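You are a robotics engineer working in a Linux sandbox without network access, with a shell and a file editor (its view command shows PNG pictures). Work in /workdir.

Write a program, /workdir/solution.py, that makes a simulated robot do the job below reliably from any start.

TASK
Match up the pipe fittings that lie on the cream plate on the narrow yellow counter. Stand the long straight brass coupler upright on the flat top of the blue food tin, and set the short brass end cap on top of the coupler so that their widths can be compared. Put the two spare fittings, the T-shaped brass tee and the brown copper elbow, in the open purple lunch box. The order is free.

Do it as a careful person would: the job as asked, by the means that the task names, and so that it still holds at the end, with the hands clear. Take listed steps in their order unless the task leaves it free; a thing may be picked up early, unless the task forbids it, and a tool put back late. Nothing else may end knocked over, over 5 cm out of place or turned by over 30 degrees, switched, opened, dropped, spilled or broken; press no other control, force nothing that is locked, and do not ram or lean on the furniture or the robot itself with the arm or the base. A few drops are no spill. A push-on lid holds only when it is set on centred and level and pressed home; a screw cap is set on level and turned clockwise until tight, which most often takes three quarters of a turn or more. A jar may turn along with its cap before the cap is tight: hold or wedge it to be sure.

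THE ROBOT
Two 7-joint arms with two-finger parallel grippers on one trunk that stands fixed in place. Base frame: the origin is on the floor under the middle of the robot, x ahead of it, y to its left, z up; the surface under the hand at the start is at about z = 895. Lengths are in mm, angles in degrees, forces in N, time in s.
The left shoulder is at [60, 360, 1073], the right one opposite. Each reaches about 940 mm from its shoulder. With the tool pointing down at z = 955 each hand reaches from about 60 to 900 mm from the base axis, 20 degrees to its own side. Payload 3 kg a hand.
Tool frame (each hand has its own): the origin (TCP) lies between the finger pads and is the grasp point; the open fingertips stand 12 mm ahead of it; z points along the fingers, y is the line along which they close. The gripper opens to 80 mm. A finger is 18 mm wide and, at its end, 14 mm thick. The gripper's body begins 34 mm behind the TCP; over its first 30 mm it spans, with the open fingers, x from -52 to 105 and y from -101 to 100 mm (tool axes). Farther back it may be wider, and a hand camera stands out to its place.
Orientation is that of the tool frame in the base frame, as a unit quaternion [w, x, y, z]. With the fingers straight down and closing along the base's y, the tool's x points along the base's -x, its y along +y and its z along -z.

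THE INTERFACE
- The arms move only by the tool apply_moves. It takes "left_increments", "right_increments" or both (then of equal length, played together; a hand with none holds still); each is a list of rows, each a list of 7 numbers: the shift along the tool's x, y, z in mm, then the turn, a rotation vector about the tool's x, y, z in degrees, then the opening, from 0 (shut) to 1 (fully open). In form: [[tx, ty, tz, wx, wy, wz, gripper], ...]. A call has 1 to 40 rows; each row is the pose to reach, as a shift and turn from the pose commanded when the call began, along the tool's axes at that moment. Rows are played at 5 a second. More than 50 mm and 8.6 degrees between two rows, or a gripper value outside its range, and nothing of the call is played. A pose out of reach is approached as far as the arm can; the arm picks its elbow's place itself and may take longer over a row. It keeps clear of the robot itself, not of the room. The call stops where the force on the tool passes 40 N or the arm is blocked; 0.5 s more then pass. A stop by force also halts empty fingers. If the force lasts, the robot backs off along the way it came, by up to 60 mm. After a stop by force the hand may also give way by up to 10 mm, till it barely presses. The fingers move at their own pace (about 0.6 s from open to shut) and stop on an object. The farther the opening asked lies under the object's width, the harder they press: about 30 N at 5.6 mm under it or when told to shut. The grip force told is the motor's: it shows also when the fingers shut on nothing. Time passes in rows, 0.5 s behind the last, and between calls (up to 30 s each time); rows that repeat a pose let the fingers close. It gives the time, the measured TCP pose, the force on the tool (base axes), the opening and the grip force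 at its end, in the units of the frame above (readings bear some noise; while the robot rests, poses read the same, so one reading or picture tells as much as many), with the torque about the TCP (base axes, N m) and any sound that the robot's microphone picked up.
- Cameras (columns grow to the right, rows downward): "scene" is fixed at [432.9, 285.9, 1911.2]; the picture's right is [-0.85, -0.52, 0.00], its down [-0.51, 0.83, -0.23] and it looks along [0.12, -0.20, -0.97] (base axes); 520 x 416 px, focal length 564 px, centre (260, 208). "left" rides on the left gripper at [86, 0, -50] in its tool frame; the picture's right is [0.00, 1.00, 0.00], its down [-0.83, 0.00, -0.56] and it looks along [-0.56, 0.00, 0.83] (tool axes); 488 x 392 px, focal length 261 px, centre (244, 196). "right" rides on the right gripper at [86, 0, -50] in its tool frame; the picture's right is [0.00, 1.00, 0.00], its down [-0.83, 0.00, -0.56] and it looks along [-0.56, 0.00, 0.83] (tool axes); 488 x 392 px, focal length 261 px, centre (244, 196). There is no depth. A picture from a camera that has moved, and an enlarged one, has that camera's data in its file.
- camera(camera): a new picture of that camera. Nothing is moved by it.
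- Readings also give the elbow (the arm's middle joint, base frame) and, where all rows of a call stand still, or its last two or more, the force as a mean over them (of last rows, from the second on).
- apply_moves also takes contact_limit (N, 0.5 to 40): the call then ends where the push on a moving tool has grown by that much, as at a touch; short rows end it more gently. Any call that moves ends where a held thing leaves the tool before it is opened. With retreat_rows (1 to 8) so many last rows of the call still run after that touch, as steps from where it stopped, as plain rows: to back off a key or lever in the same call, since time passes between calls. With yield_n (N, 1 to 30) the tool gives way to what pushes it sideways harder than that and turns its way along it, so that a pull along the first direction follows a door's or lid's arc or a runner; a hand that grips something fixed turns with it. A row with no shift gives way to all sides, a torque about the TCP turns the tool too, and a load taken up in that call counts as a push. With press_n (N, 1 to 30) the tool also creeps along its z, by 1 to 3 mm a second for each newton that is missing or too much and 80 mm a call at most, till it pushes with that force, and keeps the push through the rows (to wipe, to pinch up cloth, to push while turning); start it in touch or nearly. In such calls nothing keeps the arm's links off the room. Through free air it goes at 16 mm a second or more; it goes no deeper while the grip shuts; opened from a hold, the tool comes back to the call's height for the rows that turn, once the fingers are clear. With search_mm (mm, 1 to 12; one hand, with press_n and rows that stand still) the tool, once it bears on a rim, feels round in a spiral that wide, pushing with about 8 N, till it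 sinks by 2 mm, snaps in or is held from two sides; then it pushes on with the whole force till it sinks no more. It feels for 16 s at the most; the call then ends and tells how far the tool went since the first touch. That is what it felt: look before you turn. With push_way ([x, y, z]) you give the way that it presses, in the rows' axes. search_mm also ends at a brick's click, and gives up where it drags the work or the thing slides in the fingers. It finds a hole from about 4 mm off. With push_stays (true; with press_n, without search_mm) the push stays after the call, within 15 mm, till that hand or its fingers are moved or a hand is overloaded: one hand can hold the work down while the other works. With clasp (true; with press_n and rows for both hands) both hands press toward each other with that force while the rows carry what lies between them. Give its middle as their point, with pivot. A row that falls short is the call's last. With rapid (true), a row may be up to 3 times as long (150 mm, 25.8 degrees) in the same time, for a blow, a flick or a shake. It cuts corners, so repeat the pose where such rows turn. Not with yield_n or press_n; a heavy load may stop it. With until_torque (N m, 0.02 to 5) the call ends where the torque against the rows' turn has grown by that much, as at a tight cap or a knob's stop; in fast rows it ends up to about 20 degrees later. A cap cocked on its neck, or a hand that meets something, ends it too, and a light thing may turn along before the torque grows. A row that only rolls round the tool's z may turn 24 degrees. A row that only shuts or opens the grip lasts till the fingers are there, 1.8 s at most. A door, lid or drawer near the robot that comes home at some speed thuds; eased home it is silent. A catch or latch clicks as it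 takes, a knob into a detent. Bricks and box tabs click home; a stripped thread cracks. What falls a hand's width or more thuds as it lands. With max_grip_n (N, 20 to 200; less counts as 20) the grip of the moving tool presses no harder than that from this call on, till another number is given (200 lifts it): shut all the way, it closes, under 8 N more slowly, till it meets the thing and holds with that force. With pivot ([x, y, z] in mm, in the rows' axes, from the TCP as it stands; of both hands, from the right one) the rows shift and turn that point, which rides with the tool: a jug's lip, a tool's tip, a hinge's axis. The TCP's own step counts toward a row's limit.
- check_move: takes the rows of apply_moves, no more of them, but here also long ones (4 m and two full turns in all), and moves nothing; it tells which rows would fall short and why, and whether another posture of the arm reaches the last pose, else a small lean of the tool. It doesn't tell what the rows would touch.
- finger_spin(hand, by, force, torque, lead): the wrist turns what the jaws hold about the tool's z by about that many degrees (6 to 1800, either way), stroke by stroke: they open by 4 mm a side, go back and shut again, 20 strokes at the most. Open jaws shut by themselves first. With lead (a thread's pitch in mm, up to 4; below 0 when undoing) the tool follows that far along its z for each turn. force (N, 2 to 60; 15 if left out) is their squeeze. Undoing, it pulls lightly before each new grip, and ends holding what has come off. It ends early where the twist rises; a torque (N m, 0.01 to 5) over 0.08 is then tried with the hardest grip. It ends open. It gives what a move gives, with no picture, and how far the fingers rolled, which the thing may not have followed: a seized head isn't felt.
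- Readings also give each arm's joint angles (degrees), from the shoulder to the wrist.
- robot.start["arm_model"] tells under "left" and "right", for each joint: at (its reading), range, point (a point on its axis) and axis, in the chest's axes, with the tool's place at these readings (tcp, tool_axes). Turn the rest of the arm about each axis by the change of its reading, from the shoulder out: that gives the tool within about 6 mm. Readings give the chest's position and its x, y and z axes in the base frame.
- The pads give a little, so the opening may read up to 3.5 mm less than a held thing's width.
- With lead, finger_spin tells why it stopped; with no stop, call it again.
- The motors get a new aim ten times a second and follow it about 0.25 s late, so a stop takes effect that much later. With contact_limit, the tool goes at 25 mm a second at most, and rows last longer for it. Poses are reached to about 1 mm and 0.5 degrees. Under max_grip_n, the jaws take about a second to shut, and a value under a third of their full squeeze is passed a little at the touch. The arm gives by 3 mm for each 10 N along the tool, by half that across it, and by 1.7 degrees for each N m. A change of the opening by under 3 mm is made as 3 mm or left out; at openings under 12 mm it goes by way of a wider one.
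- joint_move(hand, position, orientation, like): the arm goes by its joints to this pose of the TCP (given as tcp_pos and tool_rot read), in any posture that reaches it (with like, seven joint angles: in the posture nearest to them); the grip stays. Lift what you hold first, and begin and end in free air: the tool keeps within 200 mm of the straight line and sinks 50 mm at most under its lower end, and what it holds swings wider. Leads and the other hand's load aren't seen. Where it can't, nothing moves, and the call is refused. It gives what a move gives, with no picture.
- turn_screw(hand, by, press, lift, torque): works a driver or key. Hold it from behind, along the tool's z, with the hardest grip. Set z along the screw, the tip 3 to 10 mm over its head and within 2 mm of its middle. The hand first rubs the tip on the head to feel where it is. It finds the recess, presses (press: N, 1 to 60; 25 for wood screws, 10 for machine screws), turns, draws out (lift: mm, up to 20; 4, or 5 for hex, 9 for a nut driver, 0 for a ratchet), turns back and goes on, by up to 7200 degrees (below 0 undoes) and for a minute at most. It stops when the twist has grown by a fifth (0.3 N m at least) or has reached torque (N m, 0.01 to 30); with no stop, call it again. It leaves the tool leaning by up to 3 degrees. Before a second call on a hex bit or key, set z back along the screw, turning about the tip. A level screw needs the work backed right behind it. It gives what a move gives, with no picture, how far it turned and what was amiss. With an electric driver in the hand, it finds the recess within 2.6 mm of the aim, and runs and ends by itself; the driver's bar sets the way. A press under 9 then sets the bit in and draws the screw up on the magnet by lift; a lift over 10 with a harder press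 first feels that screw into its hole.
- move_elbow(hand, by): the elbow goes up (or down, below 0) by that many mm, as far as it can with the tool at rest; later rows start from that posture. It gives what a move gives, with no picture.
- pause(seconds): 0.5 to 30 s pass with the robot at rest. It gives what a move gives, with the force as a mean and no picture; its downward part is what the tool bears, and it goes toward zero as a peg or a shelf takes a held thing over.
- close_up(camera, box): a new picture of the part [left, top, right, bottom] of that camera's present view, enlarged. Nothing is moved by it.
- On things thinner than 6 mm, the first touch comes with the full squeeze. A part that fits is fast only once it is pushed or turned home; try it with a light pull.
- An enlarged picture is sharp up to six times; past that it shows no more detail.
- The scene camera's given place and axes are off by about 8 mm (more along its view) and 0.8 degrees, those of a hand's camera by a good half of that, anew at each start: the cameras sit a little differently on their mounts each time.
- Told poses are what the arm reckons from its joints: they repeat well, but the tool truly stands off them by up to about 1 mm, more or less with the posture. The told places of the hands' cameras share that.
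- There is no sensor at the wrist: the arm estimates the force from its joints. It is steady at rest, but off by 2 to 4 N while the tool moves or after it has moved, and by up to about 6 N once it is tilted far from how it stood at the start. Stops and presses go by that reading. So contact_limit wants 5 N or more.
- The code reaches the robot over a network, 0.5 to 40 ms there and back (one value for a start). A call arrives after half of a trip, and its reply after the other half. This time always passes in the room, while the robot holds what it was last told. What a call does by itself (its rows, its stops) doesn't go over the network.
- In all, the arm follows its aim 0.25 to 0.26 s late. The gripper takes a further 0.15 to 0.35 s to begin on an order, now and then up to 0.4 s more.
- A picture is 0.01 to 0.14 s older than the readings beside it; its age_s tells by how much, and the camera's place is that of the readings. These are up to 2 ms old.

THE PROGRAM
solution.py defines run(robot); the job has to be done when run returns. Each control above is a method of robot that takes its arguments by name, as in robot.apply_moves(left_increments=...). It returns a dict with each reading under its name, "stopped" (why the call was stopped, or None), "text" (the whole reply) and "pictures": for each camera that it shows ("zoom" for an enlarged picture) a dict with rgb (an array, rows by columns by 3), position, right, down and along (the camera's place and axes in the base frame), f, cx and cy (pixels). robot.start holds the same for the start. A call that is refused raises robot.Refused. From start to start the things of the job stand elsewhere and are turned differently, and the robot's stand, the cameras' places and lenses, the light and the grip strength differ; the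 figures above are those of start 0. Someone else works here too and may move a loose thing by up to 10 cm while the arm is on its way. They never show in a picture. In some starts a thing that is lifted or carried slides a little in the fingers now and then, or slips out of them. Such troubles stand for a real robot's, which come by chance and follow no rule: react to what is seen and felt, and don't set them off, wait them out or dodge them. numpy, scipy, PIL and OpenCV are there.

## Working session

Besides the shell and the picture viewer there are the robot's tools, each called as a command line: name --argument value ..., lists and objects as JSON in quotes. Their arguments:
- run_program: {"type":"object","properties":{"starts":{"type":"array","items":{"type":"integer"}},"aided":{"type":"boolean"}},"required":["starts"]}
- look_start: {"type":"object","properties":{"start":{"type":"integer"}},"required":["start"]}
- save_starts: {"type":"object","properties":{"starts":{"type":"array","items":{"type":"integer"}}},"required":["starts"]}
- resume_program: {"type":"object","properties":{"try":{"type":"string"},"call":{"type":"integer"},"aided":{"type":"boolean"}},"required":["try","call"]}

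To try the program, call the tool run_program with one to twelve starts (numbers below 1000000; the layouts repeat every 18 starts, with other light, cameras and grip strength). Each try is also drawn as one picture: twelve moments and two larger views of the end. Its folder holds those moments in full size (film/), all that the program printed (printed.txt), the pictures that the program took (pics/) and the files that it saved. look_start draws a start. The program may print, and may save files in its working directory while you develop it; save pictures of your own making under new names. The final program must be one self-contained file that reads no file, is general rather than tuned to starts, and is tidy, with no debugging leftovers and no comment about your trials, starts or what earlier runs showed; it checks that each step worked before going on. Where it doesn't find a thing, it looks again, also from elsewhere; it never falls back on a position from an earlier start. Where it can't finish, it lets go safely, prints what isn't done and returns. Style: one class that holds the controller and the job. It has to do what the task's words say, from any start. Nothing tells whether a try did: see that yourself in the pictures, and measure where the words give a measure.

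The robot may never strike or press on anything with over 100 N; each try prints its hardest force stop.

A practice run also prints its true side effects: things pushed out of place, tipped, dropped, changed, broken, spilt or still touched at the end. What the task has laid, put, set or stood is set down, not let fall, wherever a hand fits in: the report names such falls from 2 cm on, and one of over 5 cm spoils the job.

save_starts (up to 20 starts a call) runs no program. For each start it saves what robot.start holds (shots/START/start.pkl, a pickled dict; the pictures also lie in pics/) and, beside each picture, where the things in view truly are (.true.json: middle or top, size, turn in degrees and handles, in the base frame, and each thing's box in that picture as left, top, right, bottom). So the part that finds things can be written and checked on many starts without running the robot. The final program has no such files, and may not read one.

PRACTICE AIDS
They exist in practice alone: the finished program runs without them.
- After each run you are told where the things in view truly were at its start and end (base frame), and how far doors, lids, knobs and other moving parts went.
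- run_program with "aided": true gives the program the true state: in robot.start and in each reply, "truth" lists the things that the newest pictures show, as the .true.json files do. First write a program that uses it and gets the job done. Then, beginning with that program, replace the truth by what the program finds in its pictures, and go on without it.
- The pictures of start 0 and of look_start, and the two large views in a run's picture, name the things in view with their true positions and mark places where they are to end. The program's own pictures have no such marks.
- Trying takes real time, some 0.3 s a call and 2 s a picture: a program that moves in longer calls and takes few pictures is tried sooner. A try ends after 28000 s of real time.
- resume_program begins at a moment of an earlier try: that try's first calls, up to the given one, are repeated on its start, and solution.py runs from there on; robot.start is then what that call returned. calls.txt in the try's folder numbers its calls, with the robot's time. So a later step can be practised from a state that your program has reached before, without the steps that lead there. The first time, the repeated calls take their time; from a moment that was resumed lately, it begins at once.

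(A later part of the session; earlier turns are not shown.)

View /workdir/pics/m_s0.png

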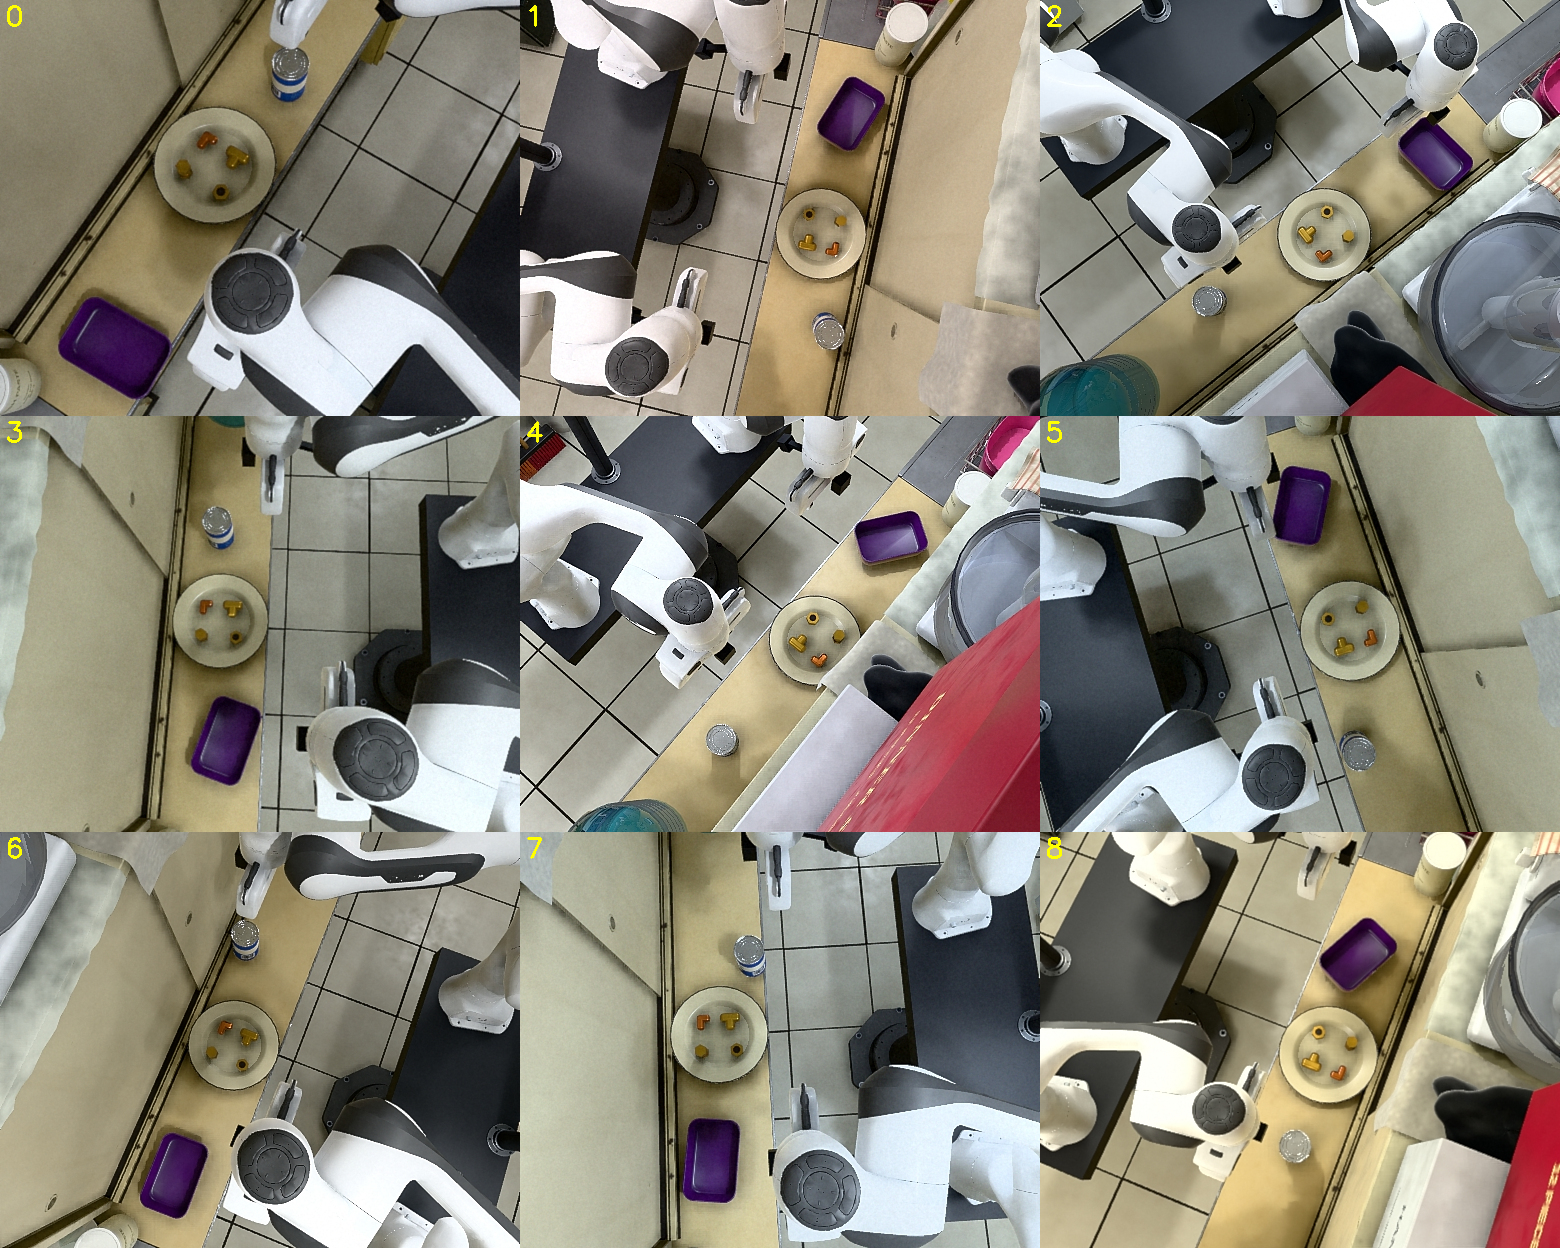

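View /workdir/pics/m_l0.png

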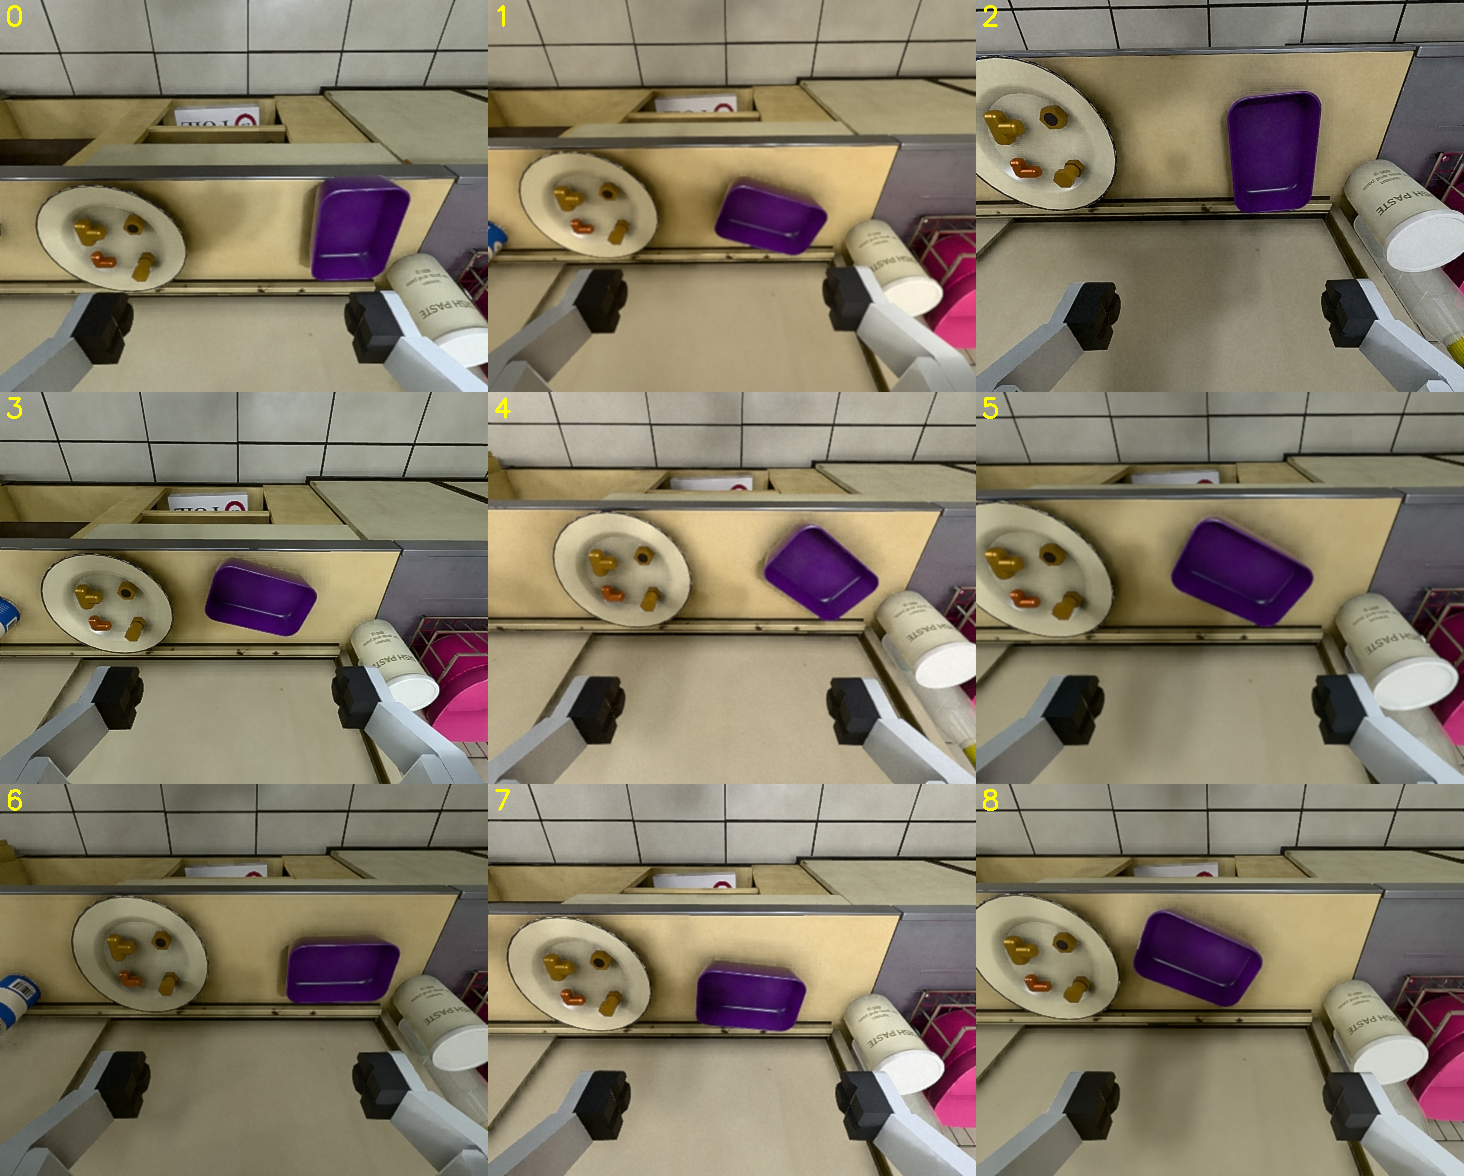

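View /workdir/pics/m_r0.png

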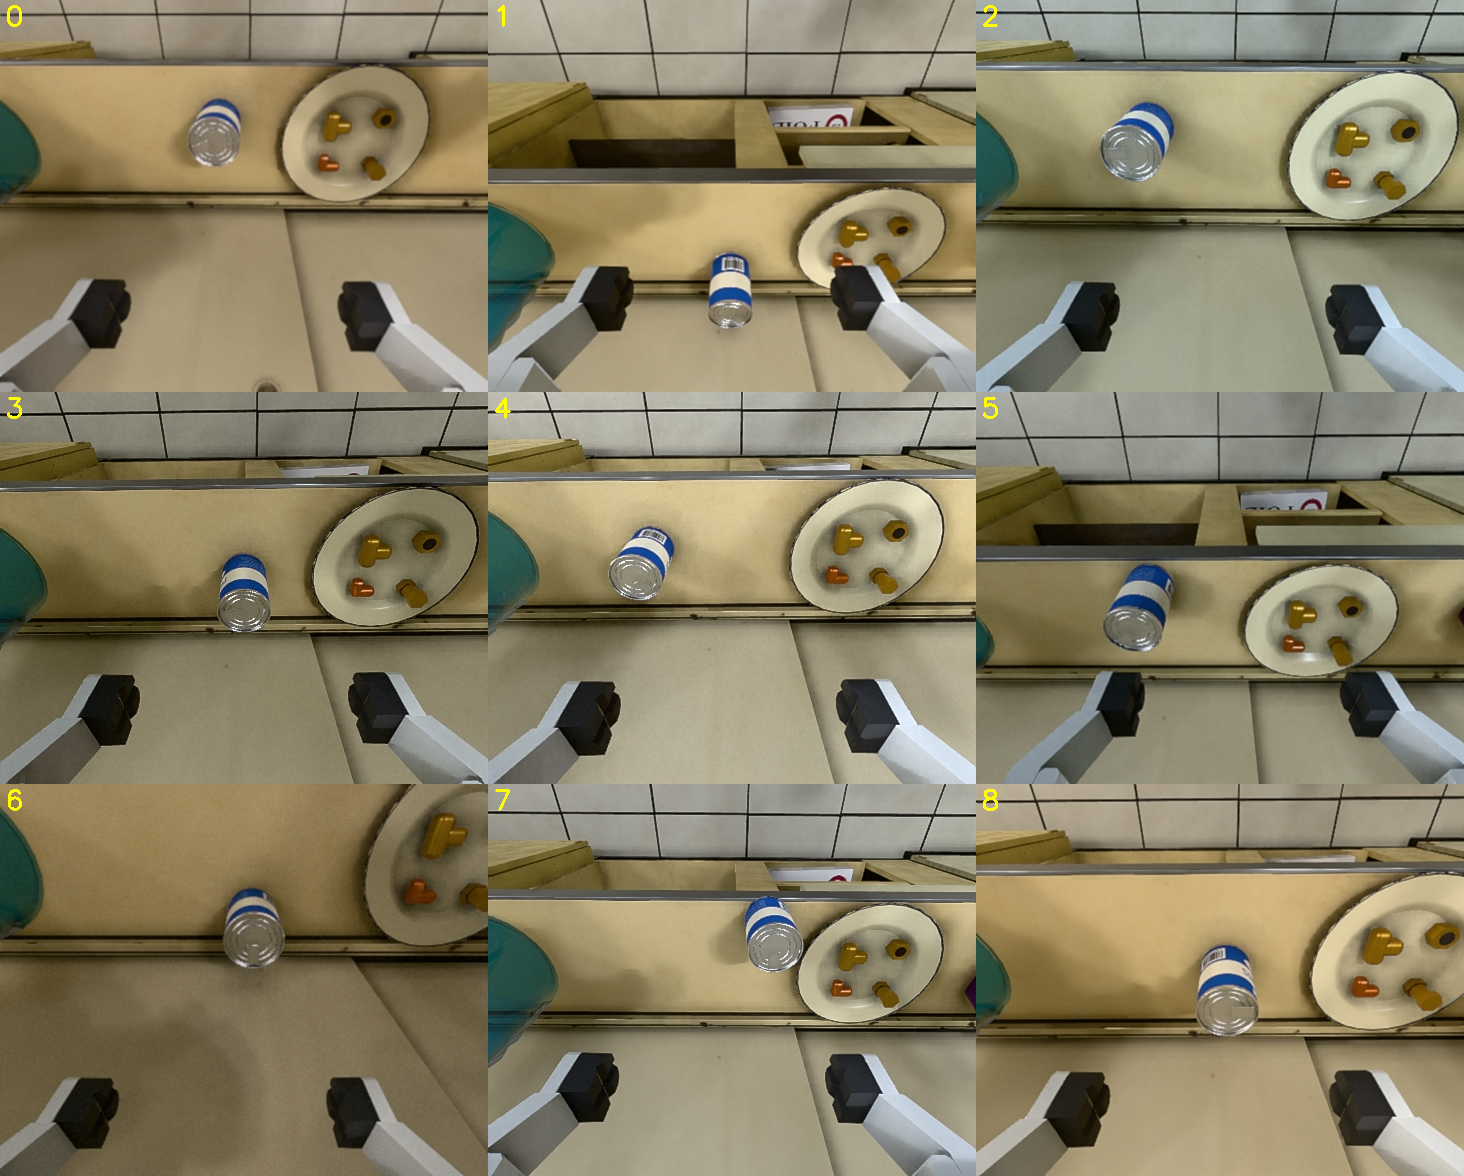

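```bash
cd /workdir; mkdir -p exp; cat > exp/base.py <<'E'
import numpy as np, cv2, pickle
from scipy.spatial.transform import Rotation as Rot
def quat_R(q): return Rot.from_quat([q[1],q[2],q[3],q[0]]).as_matrix()
DOWN=np.diag([-1.,1,-1])
def pose_R(yaw,tilt):
    return Rot.from_euler('z',yaw,degrees=True).as_matrix()@Rot.from_euler('y',-tilt,degrees=True).as_matrix()@DOWN
class B:
    def __init__(s,robot):
        s.r=robot; s.last=robot.start; s.g={'left':1.,'right':1.}; s.truth={}; s.note(robot.start); s.log=[]
    def note(s,rep):
        if 'left_tcp_pos' in rep: s.last=rep
        for t in rep.get('truth',[]) or []: s.truth[t['name']]=t
        return rep
    def pose(s,h): return np.array(s.last[h+'_tcp_pos']),quat_R(s.last[h+'_tool_rot'])
    def rows(s,h,p,R,step=40,g=None):
        p0,R0=s.pose(h); d=R0.T@(np.array(p)-p0); w=Rot.from_matrix(R0.T@R).as_rotvec(degrees=True)
        n=int(max(1,np.ceil(np.linalg.norm(d)/step),np.ceil(np.linalg.norm(w)/7)))
        if g is not None: s.g[h]=g
        return [[*map(float,d*k/n),*map(float,w*k/n),s.g[h]] for k in range(1,n+1)]
    def go(s,h,p,R,step=40,g=None,**kw):
        rep=s.note(s.r.apply_moves(**{h+'_increments':s.rows(h,p,R,step,g)},**kw))
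        q,Q=s.pose(h)
        print('go',h,np.round(p,1),'err',np.round(q-p,1),np.round(Rot.from_matrix(Q@R.T).as_rotvec(degrees=True),2),'t',rep['time'],rep['stopped'],'F',rep[h+'_force'],'op',rep[h+'_opening'],rep[h+'_grasp_force'],'pics',list(rep.get('pictures',{})))
        return rep
    def grip(s,h,g,**kw):
        s.g[h]=g
        rep=s.note(s.r.apply_moves(**{h+'_increments':[[0,0,0,0,0,0,g]]},**kw))
        print('grip',rep[h+'_opening'],rep[h+'_grasp_force'],rep['time'],rep[h+'_force'])
        return rep
    def zoom(s,h,P,half):
        rep=s.note(s.r.camera(camera=h)); c=rep['pictures'][h]
        d=np.array(P)-c['position']; z=d@c['along']; u=c['cx']+c['f']*(d@c['right'])/z; v=c['cy']+c['f']*(d@c['down'])/z
        hw=c['f']*half/z
        box=[int(max(0,u-hw)),int(max(0,v-hw*.8)),int(min(488,u+hw)),int(min(392,v+hw*.8))]
        rep=s.note(s.r.close_up(camera=h,box=box)); z=rep['pictures']['zoom']
        print('zoom',box,{k:(v if k!='rgb' else v.shape) for k,v in z.items()},rep.get('time'))
        return z
E
cat exp/base.py > solution.py; cat >> solution.py <<'E'
def run(robot):
    b=B(robot); T=b.truth
    print(robot.start['truth'] if 'truth' in robot.start else None)
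    pl=np.array(T['enamel plate']['centre']); co=np.array(T['pipe coupler']['centre']); tin=np.array(T['food tin']['centre'])
    for tilt in (0,5,10,15,20):
        for yaw in (0,30):
            rep=robot.check_move(right_increments=b.rows('right',co+[0,0,10],pose_R(yaw,tilt)))
            print(tilt,yaw,rep['text'])
    b.go('left',[450,380,1200],pose_R(0,0))
    rep=b.go('right',[pl[0]-30,pl[1],1050],pose_R(0,0))
    print(rep['text']); print(rep.keys())
    b.zoom('right',pl,120)
    for n in ('pipe coupler','pipe cap','pipe tee','pipe elbow'): b.zoom('right',T[n]['centre'],35)
    b.go('right',[pl[0]-70,pl[1]-20,1000],pose_R(20,15))
    for n in ('pipe coupler','pipe cap','pipe tee','pipe elbow'): b.zoom('right',T[n]['centre'],35)
    b.go('right',[pl[0]-70,pl[1]-20,1080],pose_R(20,15))
    b.go('right',[tin[0]-20,tin[1],1080],pose_R(0,0))
    b.zoom('right',tin+[0,0,40],60)
    b.grip('right',0.5); b.grip('right',0.0); b.grip('right',1.0)
E
```

```text
(no output)
```

run_program --starts '[15]' --aided true

```text
start 15: the program ran to its end; ended at 13 s after 38 calls; force stops 0; side effects: none; picture: runs/002_start15/film.png
truly, at the start (base frame, mm): pipe coupler middle [765.0, 90.0, 921.0], turned 0.0 degrees; food tin middle [735.0, -171.0, 945.0], turned 4.0 degrees; pipe cap middle [685.0, 90.0, 909.0], turned 2.0 degrees; pipe tee middle [698.0, 22.0, 911.0], turned 0.0 degrees; lunch box middle [716.0, 288.0, 919.0], turned 56.0 degrees; pipe elbow middle [761.0, 20.0, 909.0], turned 0.0 degrees; right hutch door middle [865.0, -368.0, 1199.0], slid to 0.0 (shut 0.0, open 500.0); water carboy middle [724.0, -565.0, 1110.0], turned -75.0 degrees; left hutch door middle [876.0, 197.0, 1199.0], slid to 0.0 (shut 0.0, open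 500.0); enamel plate middle [724.0, 50.0, 907.0], turned 0.0 degrees
truly, at the end (base frame, mm): pipe coupler middle [765.0, 90.0, 921.0], turned 0.0 degrees; food tin middle [735.0, -171.0, 945.0], turned 4.0 degrees; pipe cap middle [685.0, 90.0, 909.0], turned 2.0 degrees; pipe tee middle [698.0, 22.0, 911.0], turned 0.0 degrees; lunch box middle [716.0, 288.0, 919.0], turned 56.0 degrees; pipe elbow middle [761.0, 20.0, 909.0], turned 0.0 degrees; right hutch door middle [865.0, -368.0, 1199.0], slid to 0.0 (shut 0.0, open 500.0); enamel plate middle [724.0, 50.0, 907.0], turned 0.0 degrees; water carboy middle [724.0, -565.0, 1110.0], turned -75.0 degrees; left hutch door middle [876.0, 197.0, 1199.0], slid to 0.0 (shut 0.0, open 500.0)
truly, parts that move: right hutch door slides from 0 (shut) to 500 (open) mm: 0 at the start, 0 to 0 on the way, 0 at the end; left hutch door slides from 0 (shut) to 500 (open) mm: 0 at the start, 0 to 0 on the way, 0 at the end; counter drawer slides from 0 (shut) to 312 (open) mm: 45 at the start, 45 to 45 on the way, 45 at the end
92, 488, 3)} None
zoom [167, 119, 254, 189] {'position': array([ 607.9,   48.9, 1102.7]), 'right': array([ 2.0e-04,  1.0e+00, -1.4e-03]), 'down': array([8.268e-01, 6.000e-04, 5.625e-01]), 'along': array([ 0.5625, -0.0013, -0.8268]), 'f': 1462.5, 'cx': 431.6, 'cy': 431.2, 'age_s': 0.039, 'rgb': (392, 488, 3)} None
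zoom [176, 184, 250, 244] {'position': array([ 607.9,   48.9, 1102.7]), 'right': array([ 2.0e-04,  1.0e+00, -1.4e-03]), 'down': array([8.268e-01, 6.000e-04, 5.625e-01]), 'along': array([ 0.5625, -0.0013, -0.8268]), 'f': 1706.2, 'cx': 446.5, 'cy': 78.4, 'age_s': 0.015, 'rgb': (392, 488, 3)} None
go right [ 654.   30. 1000.] err [-0.7  2.1 -1.7] [ 0.1  -0.14 -0.25] t 6.6 None F [0.0, 0.1, 1.0] op 80.1 0.0 pics []
zoom [224, 237, 301, 299] {'position': array([ 562.5,   -1.3, 1025.4]), 'right': array([-0.3392,  0.9408,  0.001 ]), 'down': array([0.6133, 0.2203, 0.7585]), 'along': array([ 0.7133,  0.2579, -0.6517]), 'f': 1651.2, 'cx': 127.0, 'cy': -259.2, 'age_s': 0.022, 'rgb': (392, 488, 3)} None
zoom [256, 166, 354, 244] {'position': array([ 562.5,   -1.3, 1025.4]), 'right': array([-0.3392,  0.9408,  0.001 ]), 'down': array([0.6133, 0.2203, 0.7585]), 'along': array([ 0.7133,  0.2579, -0.6517]), 'f': 1300.4, 'cx': -59.8, 'cy': 151.2, 'age_s': 0.022, 'rgb': (392, 488, 3)} None
zoom [156, 156, 259, 239] {'position': array([ 562.5,   -1.3, 1025.4]), 'right': array([-0.3392,  0.9408,  0.001 ]), 'down': array([0.6132, 0.2202, 0.7586]), 'along': array([ 0.7134,  0.2579, -0.6516]), 'f': 1233.4, 'cx': 416.4, 'cy': 188.9, 'age_s': 0.042, 'rgb': (392, 488, 3)} None
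zoom [147, 207, 229, 273] {'position': array([ 562.5,   -1.4, 1025.5]), 'right': array([-0.3392,  0.9408,  0.001 ]), 'down': array([0.6132, 0.2202, 0.7587]), 'along': array([ 0.7134,  0.2579, -0.6515]), 'f': 1551.1, 'cx': 576.6, 'cy': -65.3, 'age_s': 0.028, 'rgb': (392, 488, 3)} None
go right [ 654.   30. 1080.] err [ 0.1 -0.4 -0.3] [-0.05  0.28  0.34] t 7.8 None F [1.7, 1.1, 0.8] op 80.1 0.1 pics []
go right [ 715. -171. 1080.] err [-1.  -0.4  0.4] [ 0.34 -0.23 -0.11] t 9.5 None F [0.3, 1.0, 0.2] op 80.1 0.1 pics []
zoom [158, 135, 330, 274] {'position': array([ 627.1, -172. , 1131.1]), 'right': array([0.0023, 1.    , 0.0061]), 'down': array([ 0.8245, -0.0053,  0.566 ]), 'along': array([ 0.566 ,  0.0037, -0.8245]), 'f': 736.5, 'cx': 244.0, 'cy': 172.0, 'age_s': 0.02, 'rgb': (392, 488, 3)} None
grip 39.9 0.0 10.6 [0.3, 0.9, -0.4]
grip 0.0 32.0 11.7 [0.5, 0.8, -0.5]
grip 79.8 0.1 13.2 [0.4, 0.9, -0.7]
```

```bash
cd /workdir; ls runs/002_start15 runs/002_start15/pics; head -c 7000 runs/002_start15/printed.txt | tail -c 5300; cat runs/002_start15/calls.txt | head -20
cat > mz.py <<'E'
import sys,cv2,numpy as np,glob
out=sys.argv[1]; cols=int(sys.argv[2]); fs=sys.argv[3:]
ims=[]
for f in fs:
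    im=cv2.imread(f); im=cv2.resize(im,(488,392)) if im.shape[:2]!=(392,488) else im
    cv2.putText(im,f.split('/')[-1][:-4],(5,20),0,0.6,(0,255,255),2); ims.append(im)
while len(ims)%cols: ims.append(ims[0]*0)
cv2.imwrite(out,np.vstack([np.hstack(ims[k:k+cols]) for k in range(0,len(ims),cols)]))
E
python3 mz.py pics/z.png 4 runs/002_start15/pics/*zoom*.png
```

```text
runs/002_start15:
calls.txt
film
film.png
pics
printed.txt
solution.py

runs/002_start15/pics:
000_left.json
000_left.png
000_right.json
000_right.png
000_scene.json
000_scene.png
013_right.json
013_right.png
014_zoom.json
014_zoom.png
015_right.json
015_right.png
016_zoom.json
016_zoom.png
017_right.json
017_right.png
018_zoom.json
018_zoom.png
019_right.json
019_right.png
020_zoom.json
020_zoom.png
021_right.json
021_right.png
022_zoom.json
022_zoom.png
025_right.json
025_right.png
026_zoom.json
026_zoom.png
027_right.json
027_right.png
028_zoom.json
028_zoom.png
029_right.json
029_right.png
030_zoom.json
030_zoom.png
031_right.json
031_right.png
032_zoom.json
032_zoom.png
035_right.json
035_right.png
036_zoom.json
036_zoom.png
l turned by [21.0, -21.0, 0.0] degrees about the base axes)
0 30 right hand would fall short: row 11, 12 (row 11: the arm is stretched; short by 10.0 mm and 1.0 degrees; no clear posture reaches the last pose from here; it does with the tool turned by [15.0, -26.0, 0.0] degrees about the base axes)
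5 0 right hand would fall short: row 12 (row 12: the arm is stretched; short by 25.0 mm and 0.0 degrees; no clear posture reaches the last pose from here; it does with the tool turned by [21.0, -21.0, 2.0] degrees about the base axes)
5 30 right hand would fall short: row 12 (row 12: the arm is stretched; short by 21.0 mm and 1.0 degrees; no clear posture reaches the last pose from here; it does with the tool turned by [29.0, -8.0, 2.0] degrees about the base axes)
10 0 every row is in reach
10 30 every row is in reach
15 0 every row is in reach
15 30 every row is in reach
20 0 every row is in reach
20 30 every row is in reach
go left [ 450  380 1200] err [0.2 0.5 0.3] [-0.23  0.    0.  ] t 1.4 None F [-1.5, -0.7, 0.9] op 80.1 0.0 pics []
go right [ 694.   50. 1050.] err [ 0.6 -0.9  1.3] [-0.11  0.    0.  ] t 4.4 None F [0.1, 0.5, -1.0] op 80.1 0.1 pics []
time: 4.4
left_tcp_pos: [450.3, 379.7, 1200.3]
left_tool_rot: [0.0, 0.0, 1.0, -0.001]
left_force: [-2.2, -0.4, 1.2]
left_torque: [0.16, -0.12, -0.02]
left_opening: 80.1
left_grasp_force: 0.1
left_joint angles: [0.8, -30.5, -2.9, 129.7, -1.4, 80.9, -1.5]
left_elbow: [-29.9, 365.0, 1387.1]
right_tcp_pos: [694.6, 49.1, 1051.3]
right_tool_rot: [0.0, 0.0, 1.0, -0.001]
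right_force: [0.1, 0.5, -1.0]
right_torque: [0.0, -0.04, -0.07]
right_opening: 80.1
right_grasp_force: 0.1
right_joint angles: [25.6, 43.2, 12.4, 58.1, -8.7, 79.6, 36.4]
right_elbow: [299.9, -225.1, 1248.0]
right joints allow a turn about the tool's z of: [90.0, -260.0]
chest position: [0.0, 0.0, 1072.9]
chest axes: [[1.0, 0.0, 0.0], [0.0, 1.0, 0.0], [0.0, 0.0, 1.0]]
dict_keys(['stopped', 'text', 'time', 'left_tcp_pos', 'left_tool_rot', 'left_force', 'left_torque', 'left_opening', 'left_grasp_force', 'left_joint angles', 'left_elbow', 'right_tcp_pos', 'right_tool_rot', 'right_force', 'right_torque', 'right_opening', 'right_grasp_force', 'right_joint angles', 'right_elbow', "right joints allow a turn about the tool's z of", 'chest position', 'chest axes', 'truth', 'pictures'])
zoom [107, 69, 383, 290] {'position': array([ 608. ,   48.8, 1102.5]), 'right': array([ 3.0e-04,  1.0e+00, -1.5e-03]), 'down': array([8.269e-01, 5.000e-04, 5.624e-01]), 'along': array([ 0.5624, -0.0014, -0.8269]), 'f': 461.8, 'cx': 242.2, 'cy': 225.2, 'age_s': 0.032, 'rgb': (392, 488, 3)} None
zoom [251, 195, 327, 257] {'position': array([ 608. ,   48.8, 1102.6]), 'right': array([ 3.0e-04,  1.0e+00, -1.5e-03]), 'down': array([8.269e-01, 6.000e-04, 5.624e-01]), 'along': array([ 0.5624, -0.0014, -0.8269]), 'f': 1651.2, 'cx': -40.5, 'cy': 6.3, 'age_s': 0.042, 'rgb': (392, 488, 3)} None
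zoom [252, 101, 342, 173] {'position': array([ 607.9,   48.8, 1102.6]), 'right': array([ 2.0e-04,  1.0e+00, -1.5e-03]), 'down': array([8.268e-01, 6.000e-04, 5.625e-01]), 'along': array([ 0.5625, -0.0013, -0.8268]), 'f': 1416.0, 'cx': -43.4, 'cy': 515.9, 'age_s': 0.029, 'rgb': (392, 488, 3)} None
zoom [167, 119, 254, 189] {'position': array([ 607.9,   48.9, 1102.7]), 'right': array([ 2.0e-04,  1.0e+00, -1.4e-03]), 'down': array([8.268e-01, 6.000e-04, 5.625e-01]), 'along': array([ 0.5625, -0.0013, -0.8268]), 'f': 1462.5, 'cx': 431.6, 'cy': 431.2, 'age_s': 0.039, 'rgb': (392, 488, 3)} None
zoom [176, 184, 250, 244] {'position': array([ 607.9,   48.9, 1102.7]), 'right': array([ 2.0e-04,  1.0e+00, -1.4e-03]), 'down': array([8.268e-01, 6.000e-04, 5.625e-01]), 'along': array([ 0.5625, -0.0013, -0.8268]), 'f': 1706.2, 'cx': 446.5, 'cy': 78.4, 'age_s': 0.015, 'rgb': (392, 488, 3)} None
go right [ 654.   30. 1000.] err [-0.7  2.1 -1.7] [ 0.1  -0.14 -0.25] t 6.6 None F [0.0, 0.1, 1.0] op 80.1 0.0 pics []
zoom [224, 237, 301, 299] {'position': array([ 562.5,   -1.3, 1025.4]), 'right': array([-0.3392,  0.9408,  0.001 ]), 'down': array([0.6133, 0.2203, 0.7585]), 'along': array([ 0.7133,  0.2579, -0.6517]), 'f': 1651.2, 'cx': 127.0, 'cy': -259.2, 'age_s': 0.022, 'rgb': (392, 488, 3)} None
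zoom [256, 166, 354, 244] {'position': array([ 562.5,   -1.3, 1025.4]), 'right': array([-0.3392,  0.9408,  0.001 ]), 'down': array([0.6133, 0.2203, 0.7585]), 'along': array([ 0.7133,  0.2579, -0.6517]), 'f': 1300.4, 'cx': -59.8, 'cy': 151.2, 'age_s': 0.022, 'rgb': (392, 488, 3)} None
zoom [156, 156, 259, 239] {'position': array([ 562.5,   -1.3, 1025.4]), 'right': array([-0.3392,  0.9408,  0.001 ]), 'down': array([0.6132, 0.2202, 0.7586]), 'along': array([ 0.7134,  0.2579, -0.6516]), 'f': 1233.4, 'cx': 416.4, 'cy': 188.9, 'age_s': 0.042, 'rgb': (392, 488, 3)} None
zoom [147, 207, 229, 273] {'position': array([ 562.5,   -1.4, 1025.5]), 'right': array([-0.3392,  0.9408,  0.001 ]), 'down': array([0.6132, 0.2202, 0.7587]), 'along': array([ 0.7134,  0.2579, -0.6515]), 'f': 1551.1, 'cx': 576.6, 'cy': -65.3, 'age_s': 0.028, 'rgb': (392, 488, 3)} None
go right [ 654.   30. 1080.] err [ 0.1 -0.4 -0.3] [-0.05  0.28  0.34] t 7.8 None F [1.7, 1.1, 0.8] op 80.1 0.1 pics []
go right [ 715. -171. 1080.] err [-1.  -0.4  0.4] [ 0.34 -0.23 -0.11] t 9.5 None F [0.3, 1.0, 0.2] op 80.1 0.1 pics []
1 0.0 s check_move
2 0.0 s check_move
3 0.0 s check_move
4 0.0 s check_move
5 0.0 s check_move
6 0.0 s check_move
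7 0.0 s check_move
8 0.0 s check_move
9 0.0 s check_move
10 0.0 s check_move
11 1.4 s apply_moves
12 4.4 s apply_moves
13 4.4 s camera
14 4.4 s close_up
15 4.4 s camera
16 4.5 s close_up
17 4.5 s camera
18 4.5 s close_up
19 4.5 s camera
20 4.5 s close_up
```

View /workdir/pics/z.png

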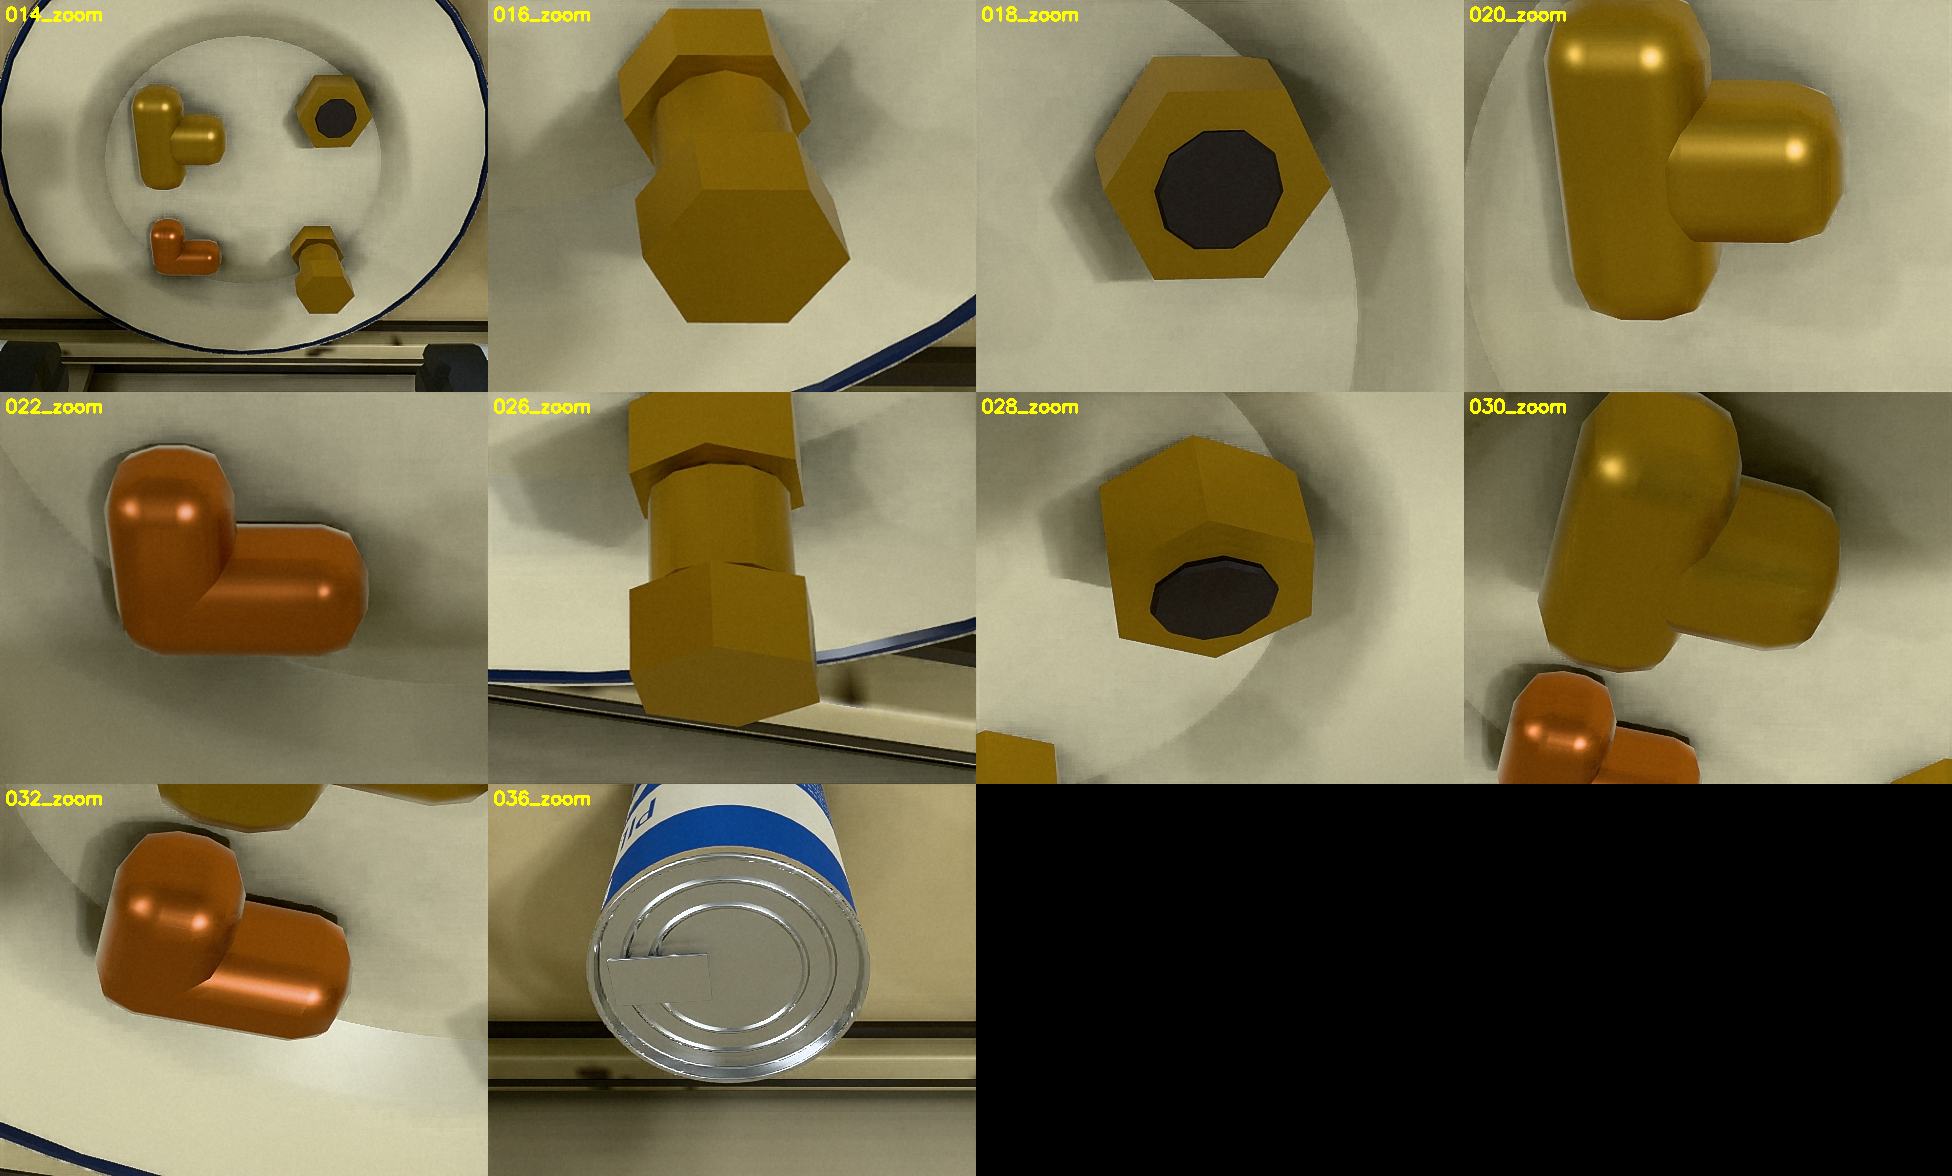

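```bash
cd /workdir; cat exp/base.py > solution.py; cat >> solution.py <<'E'
def run(robot):
    b=B(robot); T=b.truth
    NAMES=['pipe coupler','pipe cap','pipe tee','pipe elbow','food tin','lunch box','enamel plate']
    seen={}
    def look(h,tag):
        b.note(robot.camera(camera=h))
        for n in NAMES:
            if n in T:
                v=(tuple(T[n]['centre']),T[n]['yaw'],T[n]['tilt'])
                if n in seen and (np.abs(np.array(v[0])-seen[n][0]).max()>1.5 or abs(v[2]-seen[n][2])>2): print('   ##',tag,n,seen[n],'->',v)
                seen[n]=v
    def C(n): return np.array(T[n]['centre'])
    def held(h,n,tag):
        look(h,tag); p,R=b.pose(h)
        print('   held',tag,n,np.round(R.T@(C(n)-p),1),'yaw',T[n]['yaw'],'tilt',T[n]['tilt'],'op',b.last[h+'_opening'],b.last[h+'_grasp_force'],b.last['text'].count('sound'))
    def pick(h,n,off,yaw,tilt,op):
        R=pose_R(yaw,tilt)
        p,_=b.pose(h)
        b.go(h,C(n)+off+[-30,0,120],R,g=op/80)
        look(h,'hover')
        b.go(h,C(n)+off+[-10,0,55],R)
        look(h,'hover2')
        b.go(h,C(n)+off+[0,0,35],R)
        b.go(h,C(n)+off,R,step=12)
        look(h,'down')
        b.grip(h,0)
        held(h,n,'gripped')
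        p,_=b.pose(h)
        rep=b.go(h,p+[0,0,50],R,step=15)
        if rep['stopped']: print(rep['text'][:300])
        held(h,n,'lifted')
        return b.last[h+'_opening']>8
    def place(h,n,dest,half,yaw,tilt,z):
        R=pose_R(yaw,tilt)
        p,R0=b.pose(h)
        b.go(h,[p[0]-30,p[1],z],R0)
        held(h,n,'up')
        if b.last[h+'_opening']<8: return False
        d=dest()
        b.go(h,[d[0]-10,d[1],z],R)
        held(h,n,'over')
        if b.last[h+'_opening']<8: return False
        d=dest(); p,_=b.pose(h); o=C(n)-p
        b.go(h,d+[0,0,half+8]-o,R,step=20)
        held(h,n,'low')
        d=dest(); p,_=b.pose(h); o=C(n)-p
        b.go(h,d+[0,0,half-6]-o,R,step=2,contact_limit=6)
        held(h,n,'set')
        b.grip(h,(b.last[h+'_opening']+16)/80)
        p,_=b.pose(h)
        b.go(h,p+[0,0,60],R,step=20)
        look(h,'left'); print('   placed',n,T[n]['centre'],T[n]['tilt'],'dest',d)
        return True
    look('scene','start')
    b.go('right',[480,-330,1180],pose_R(0,0))
    for n,off,yaw in (('pipe tee',[-0,-9.5,4],-0),('pipe elbow',[-7,-9.5,6],0)):
        for k in range(3):
            if pick('left',n,off,yaw,12,45) and place('left',n,lambda:C('lunch box')*[1,1,0]+[0,25 if 'tee' in n else -25,899],11 if 'tee' in n else 9,0,12,1000): break
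            b.grip('left',1);look('scene','lost')
    b.go('left',[480,330,1180],pose_R(0,0))
    for k in range(3):
        if pick('right','pipe coupler',[0,0,11],30,12,45) and place('right','pipe coupler',lambda:C('food tin')+[0,0,50],21,0,12,1075): break
        b.grip('right',1);look('scene','lost')
    for k in range(3):
        if pick('right','pipe cap',[0,0,7],-28,12,45) and place('right','pipe cap',lambda:C('pipe coupler')+[0,0,21],9,0,12,1095): break
        b.grip('right',1);look('scene','lost')
    b.go('right',[480,-330,1180],pose_R(0,0))
    look('scene','end')
E
```

```text
(no output)
```

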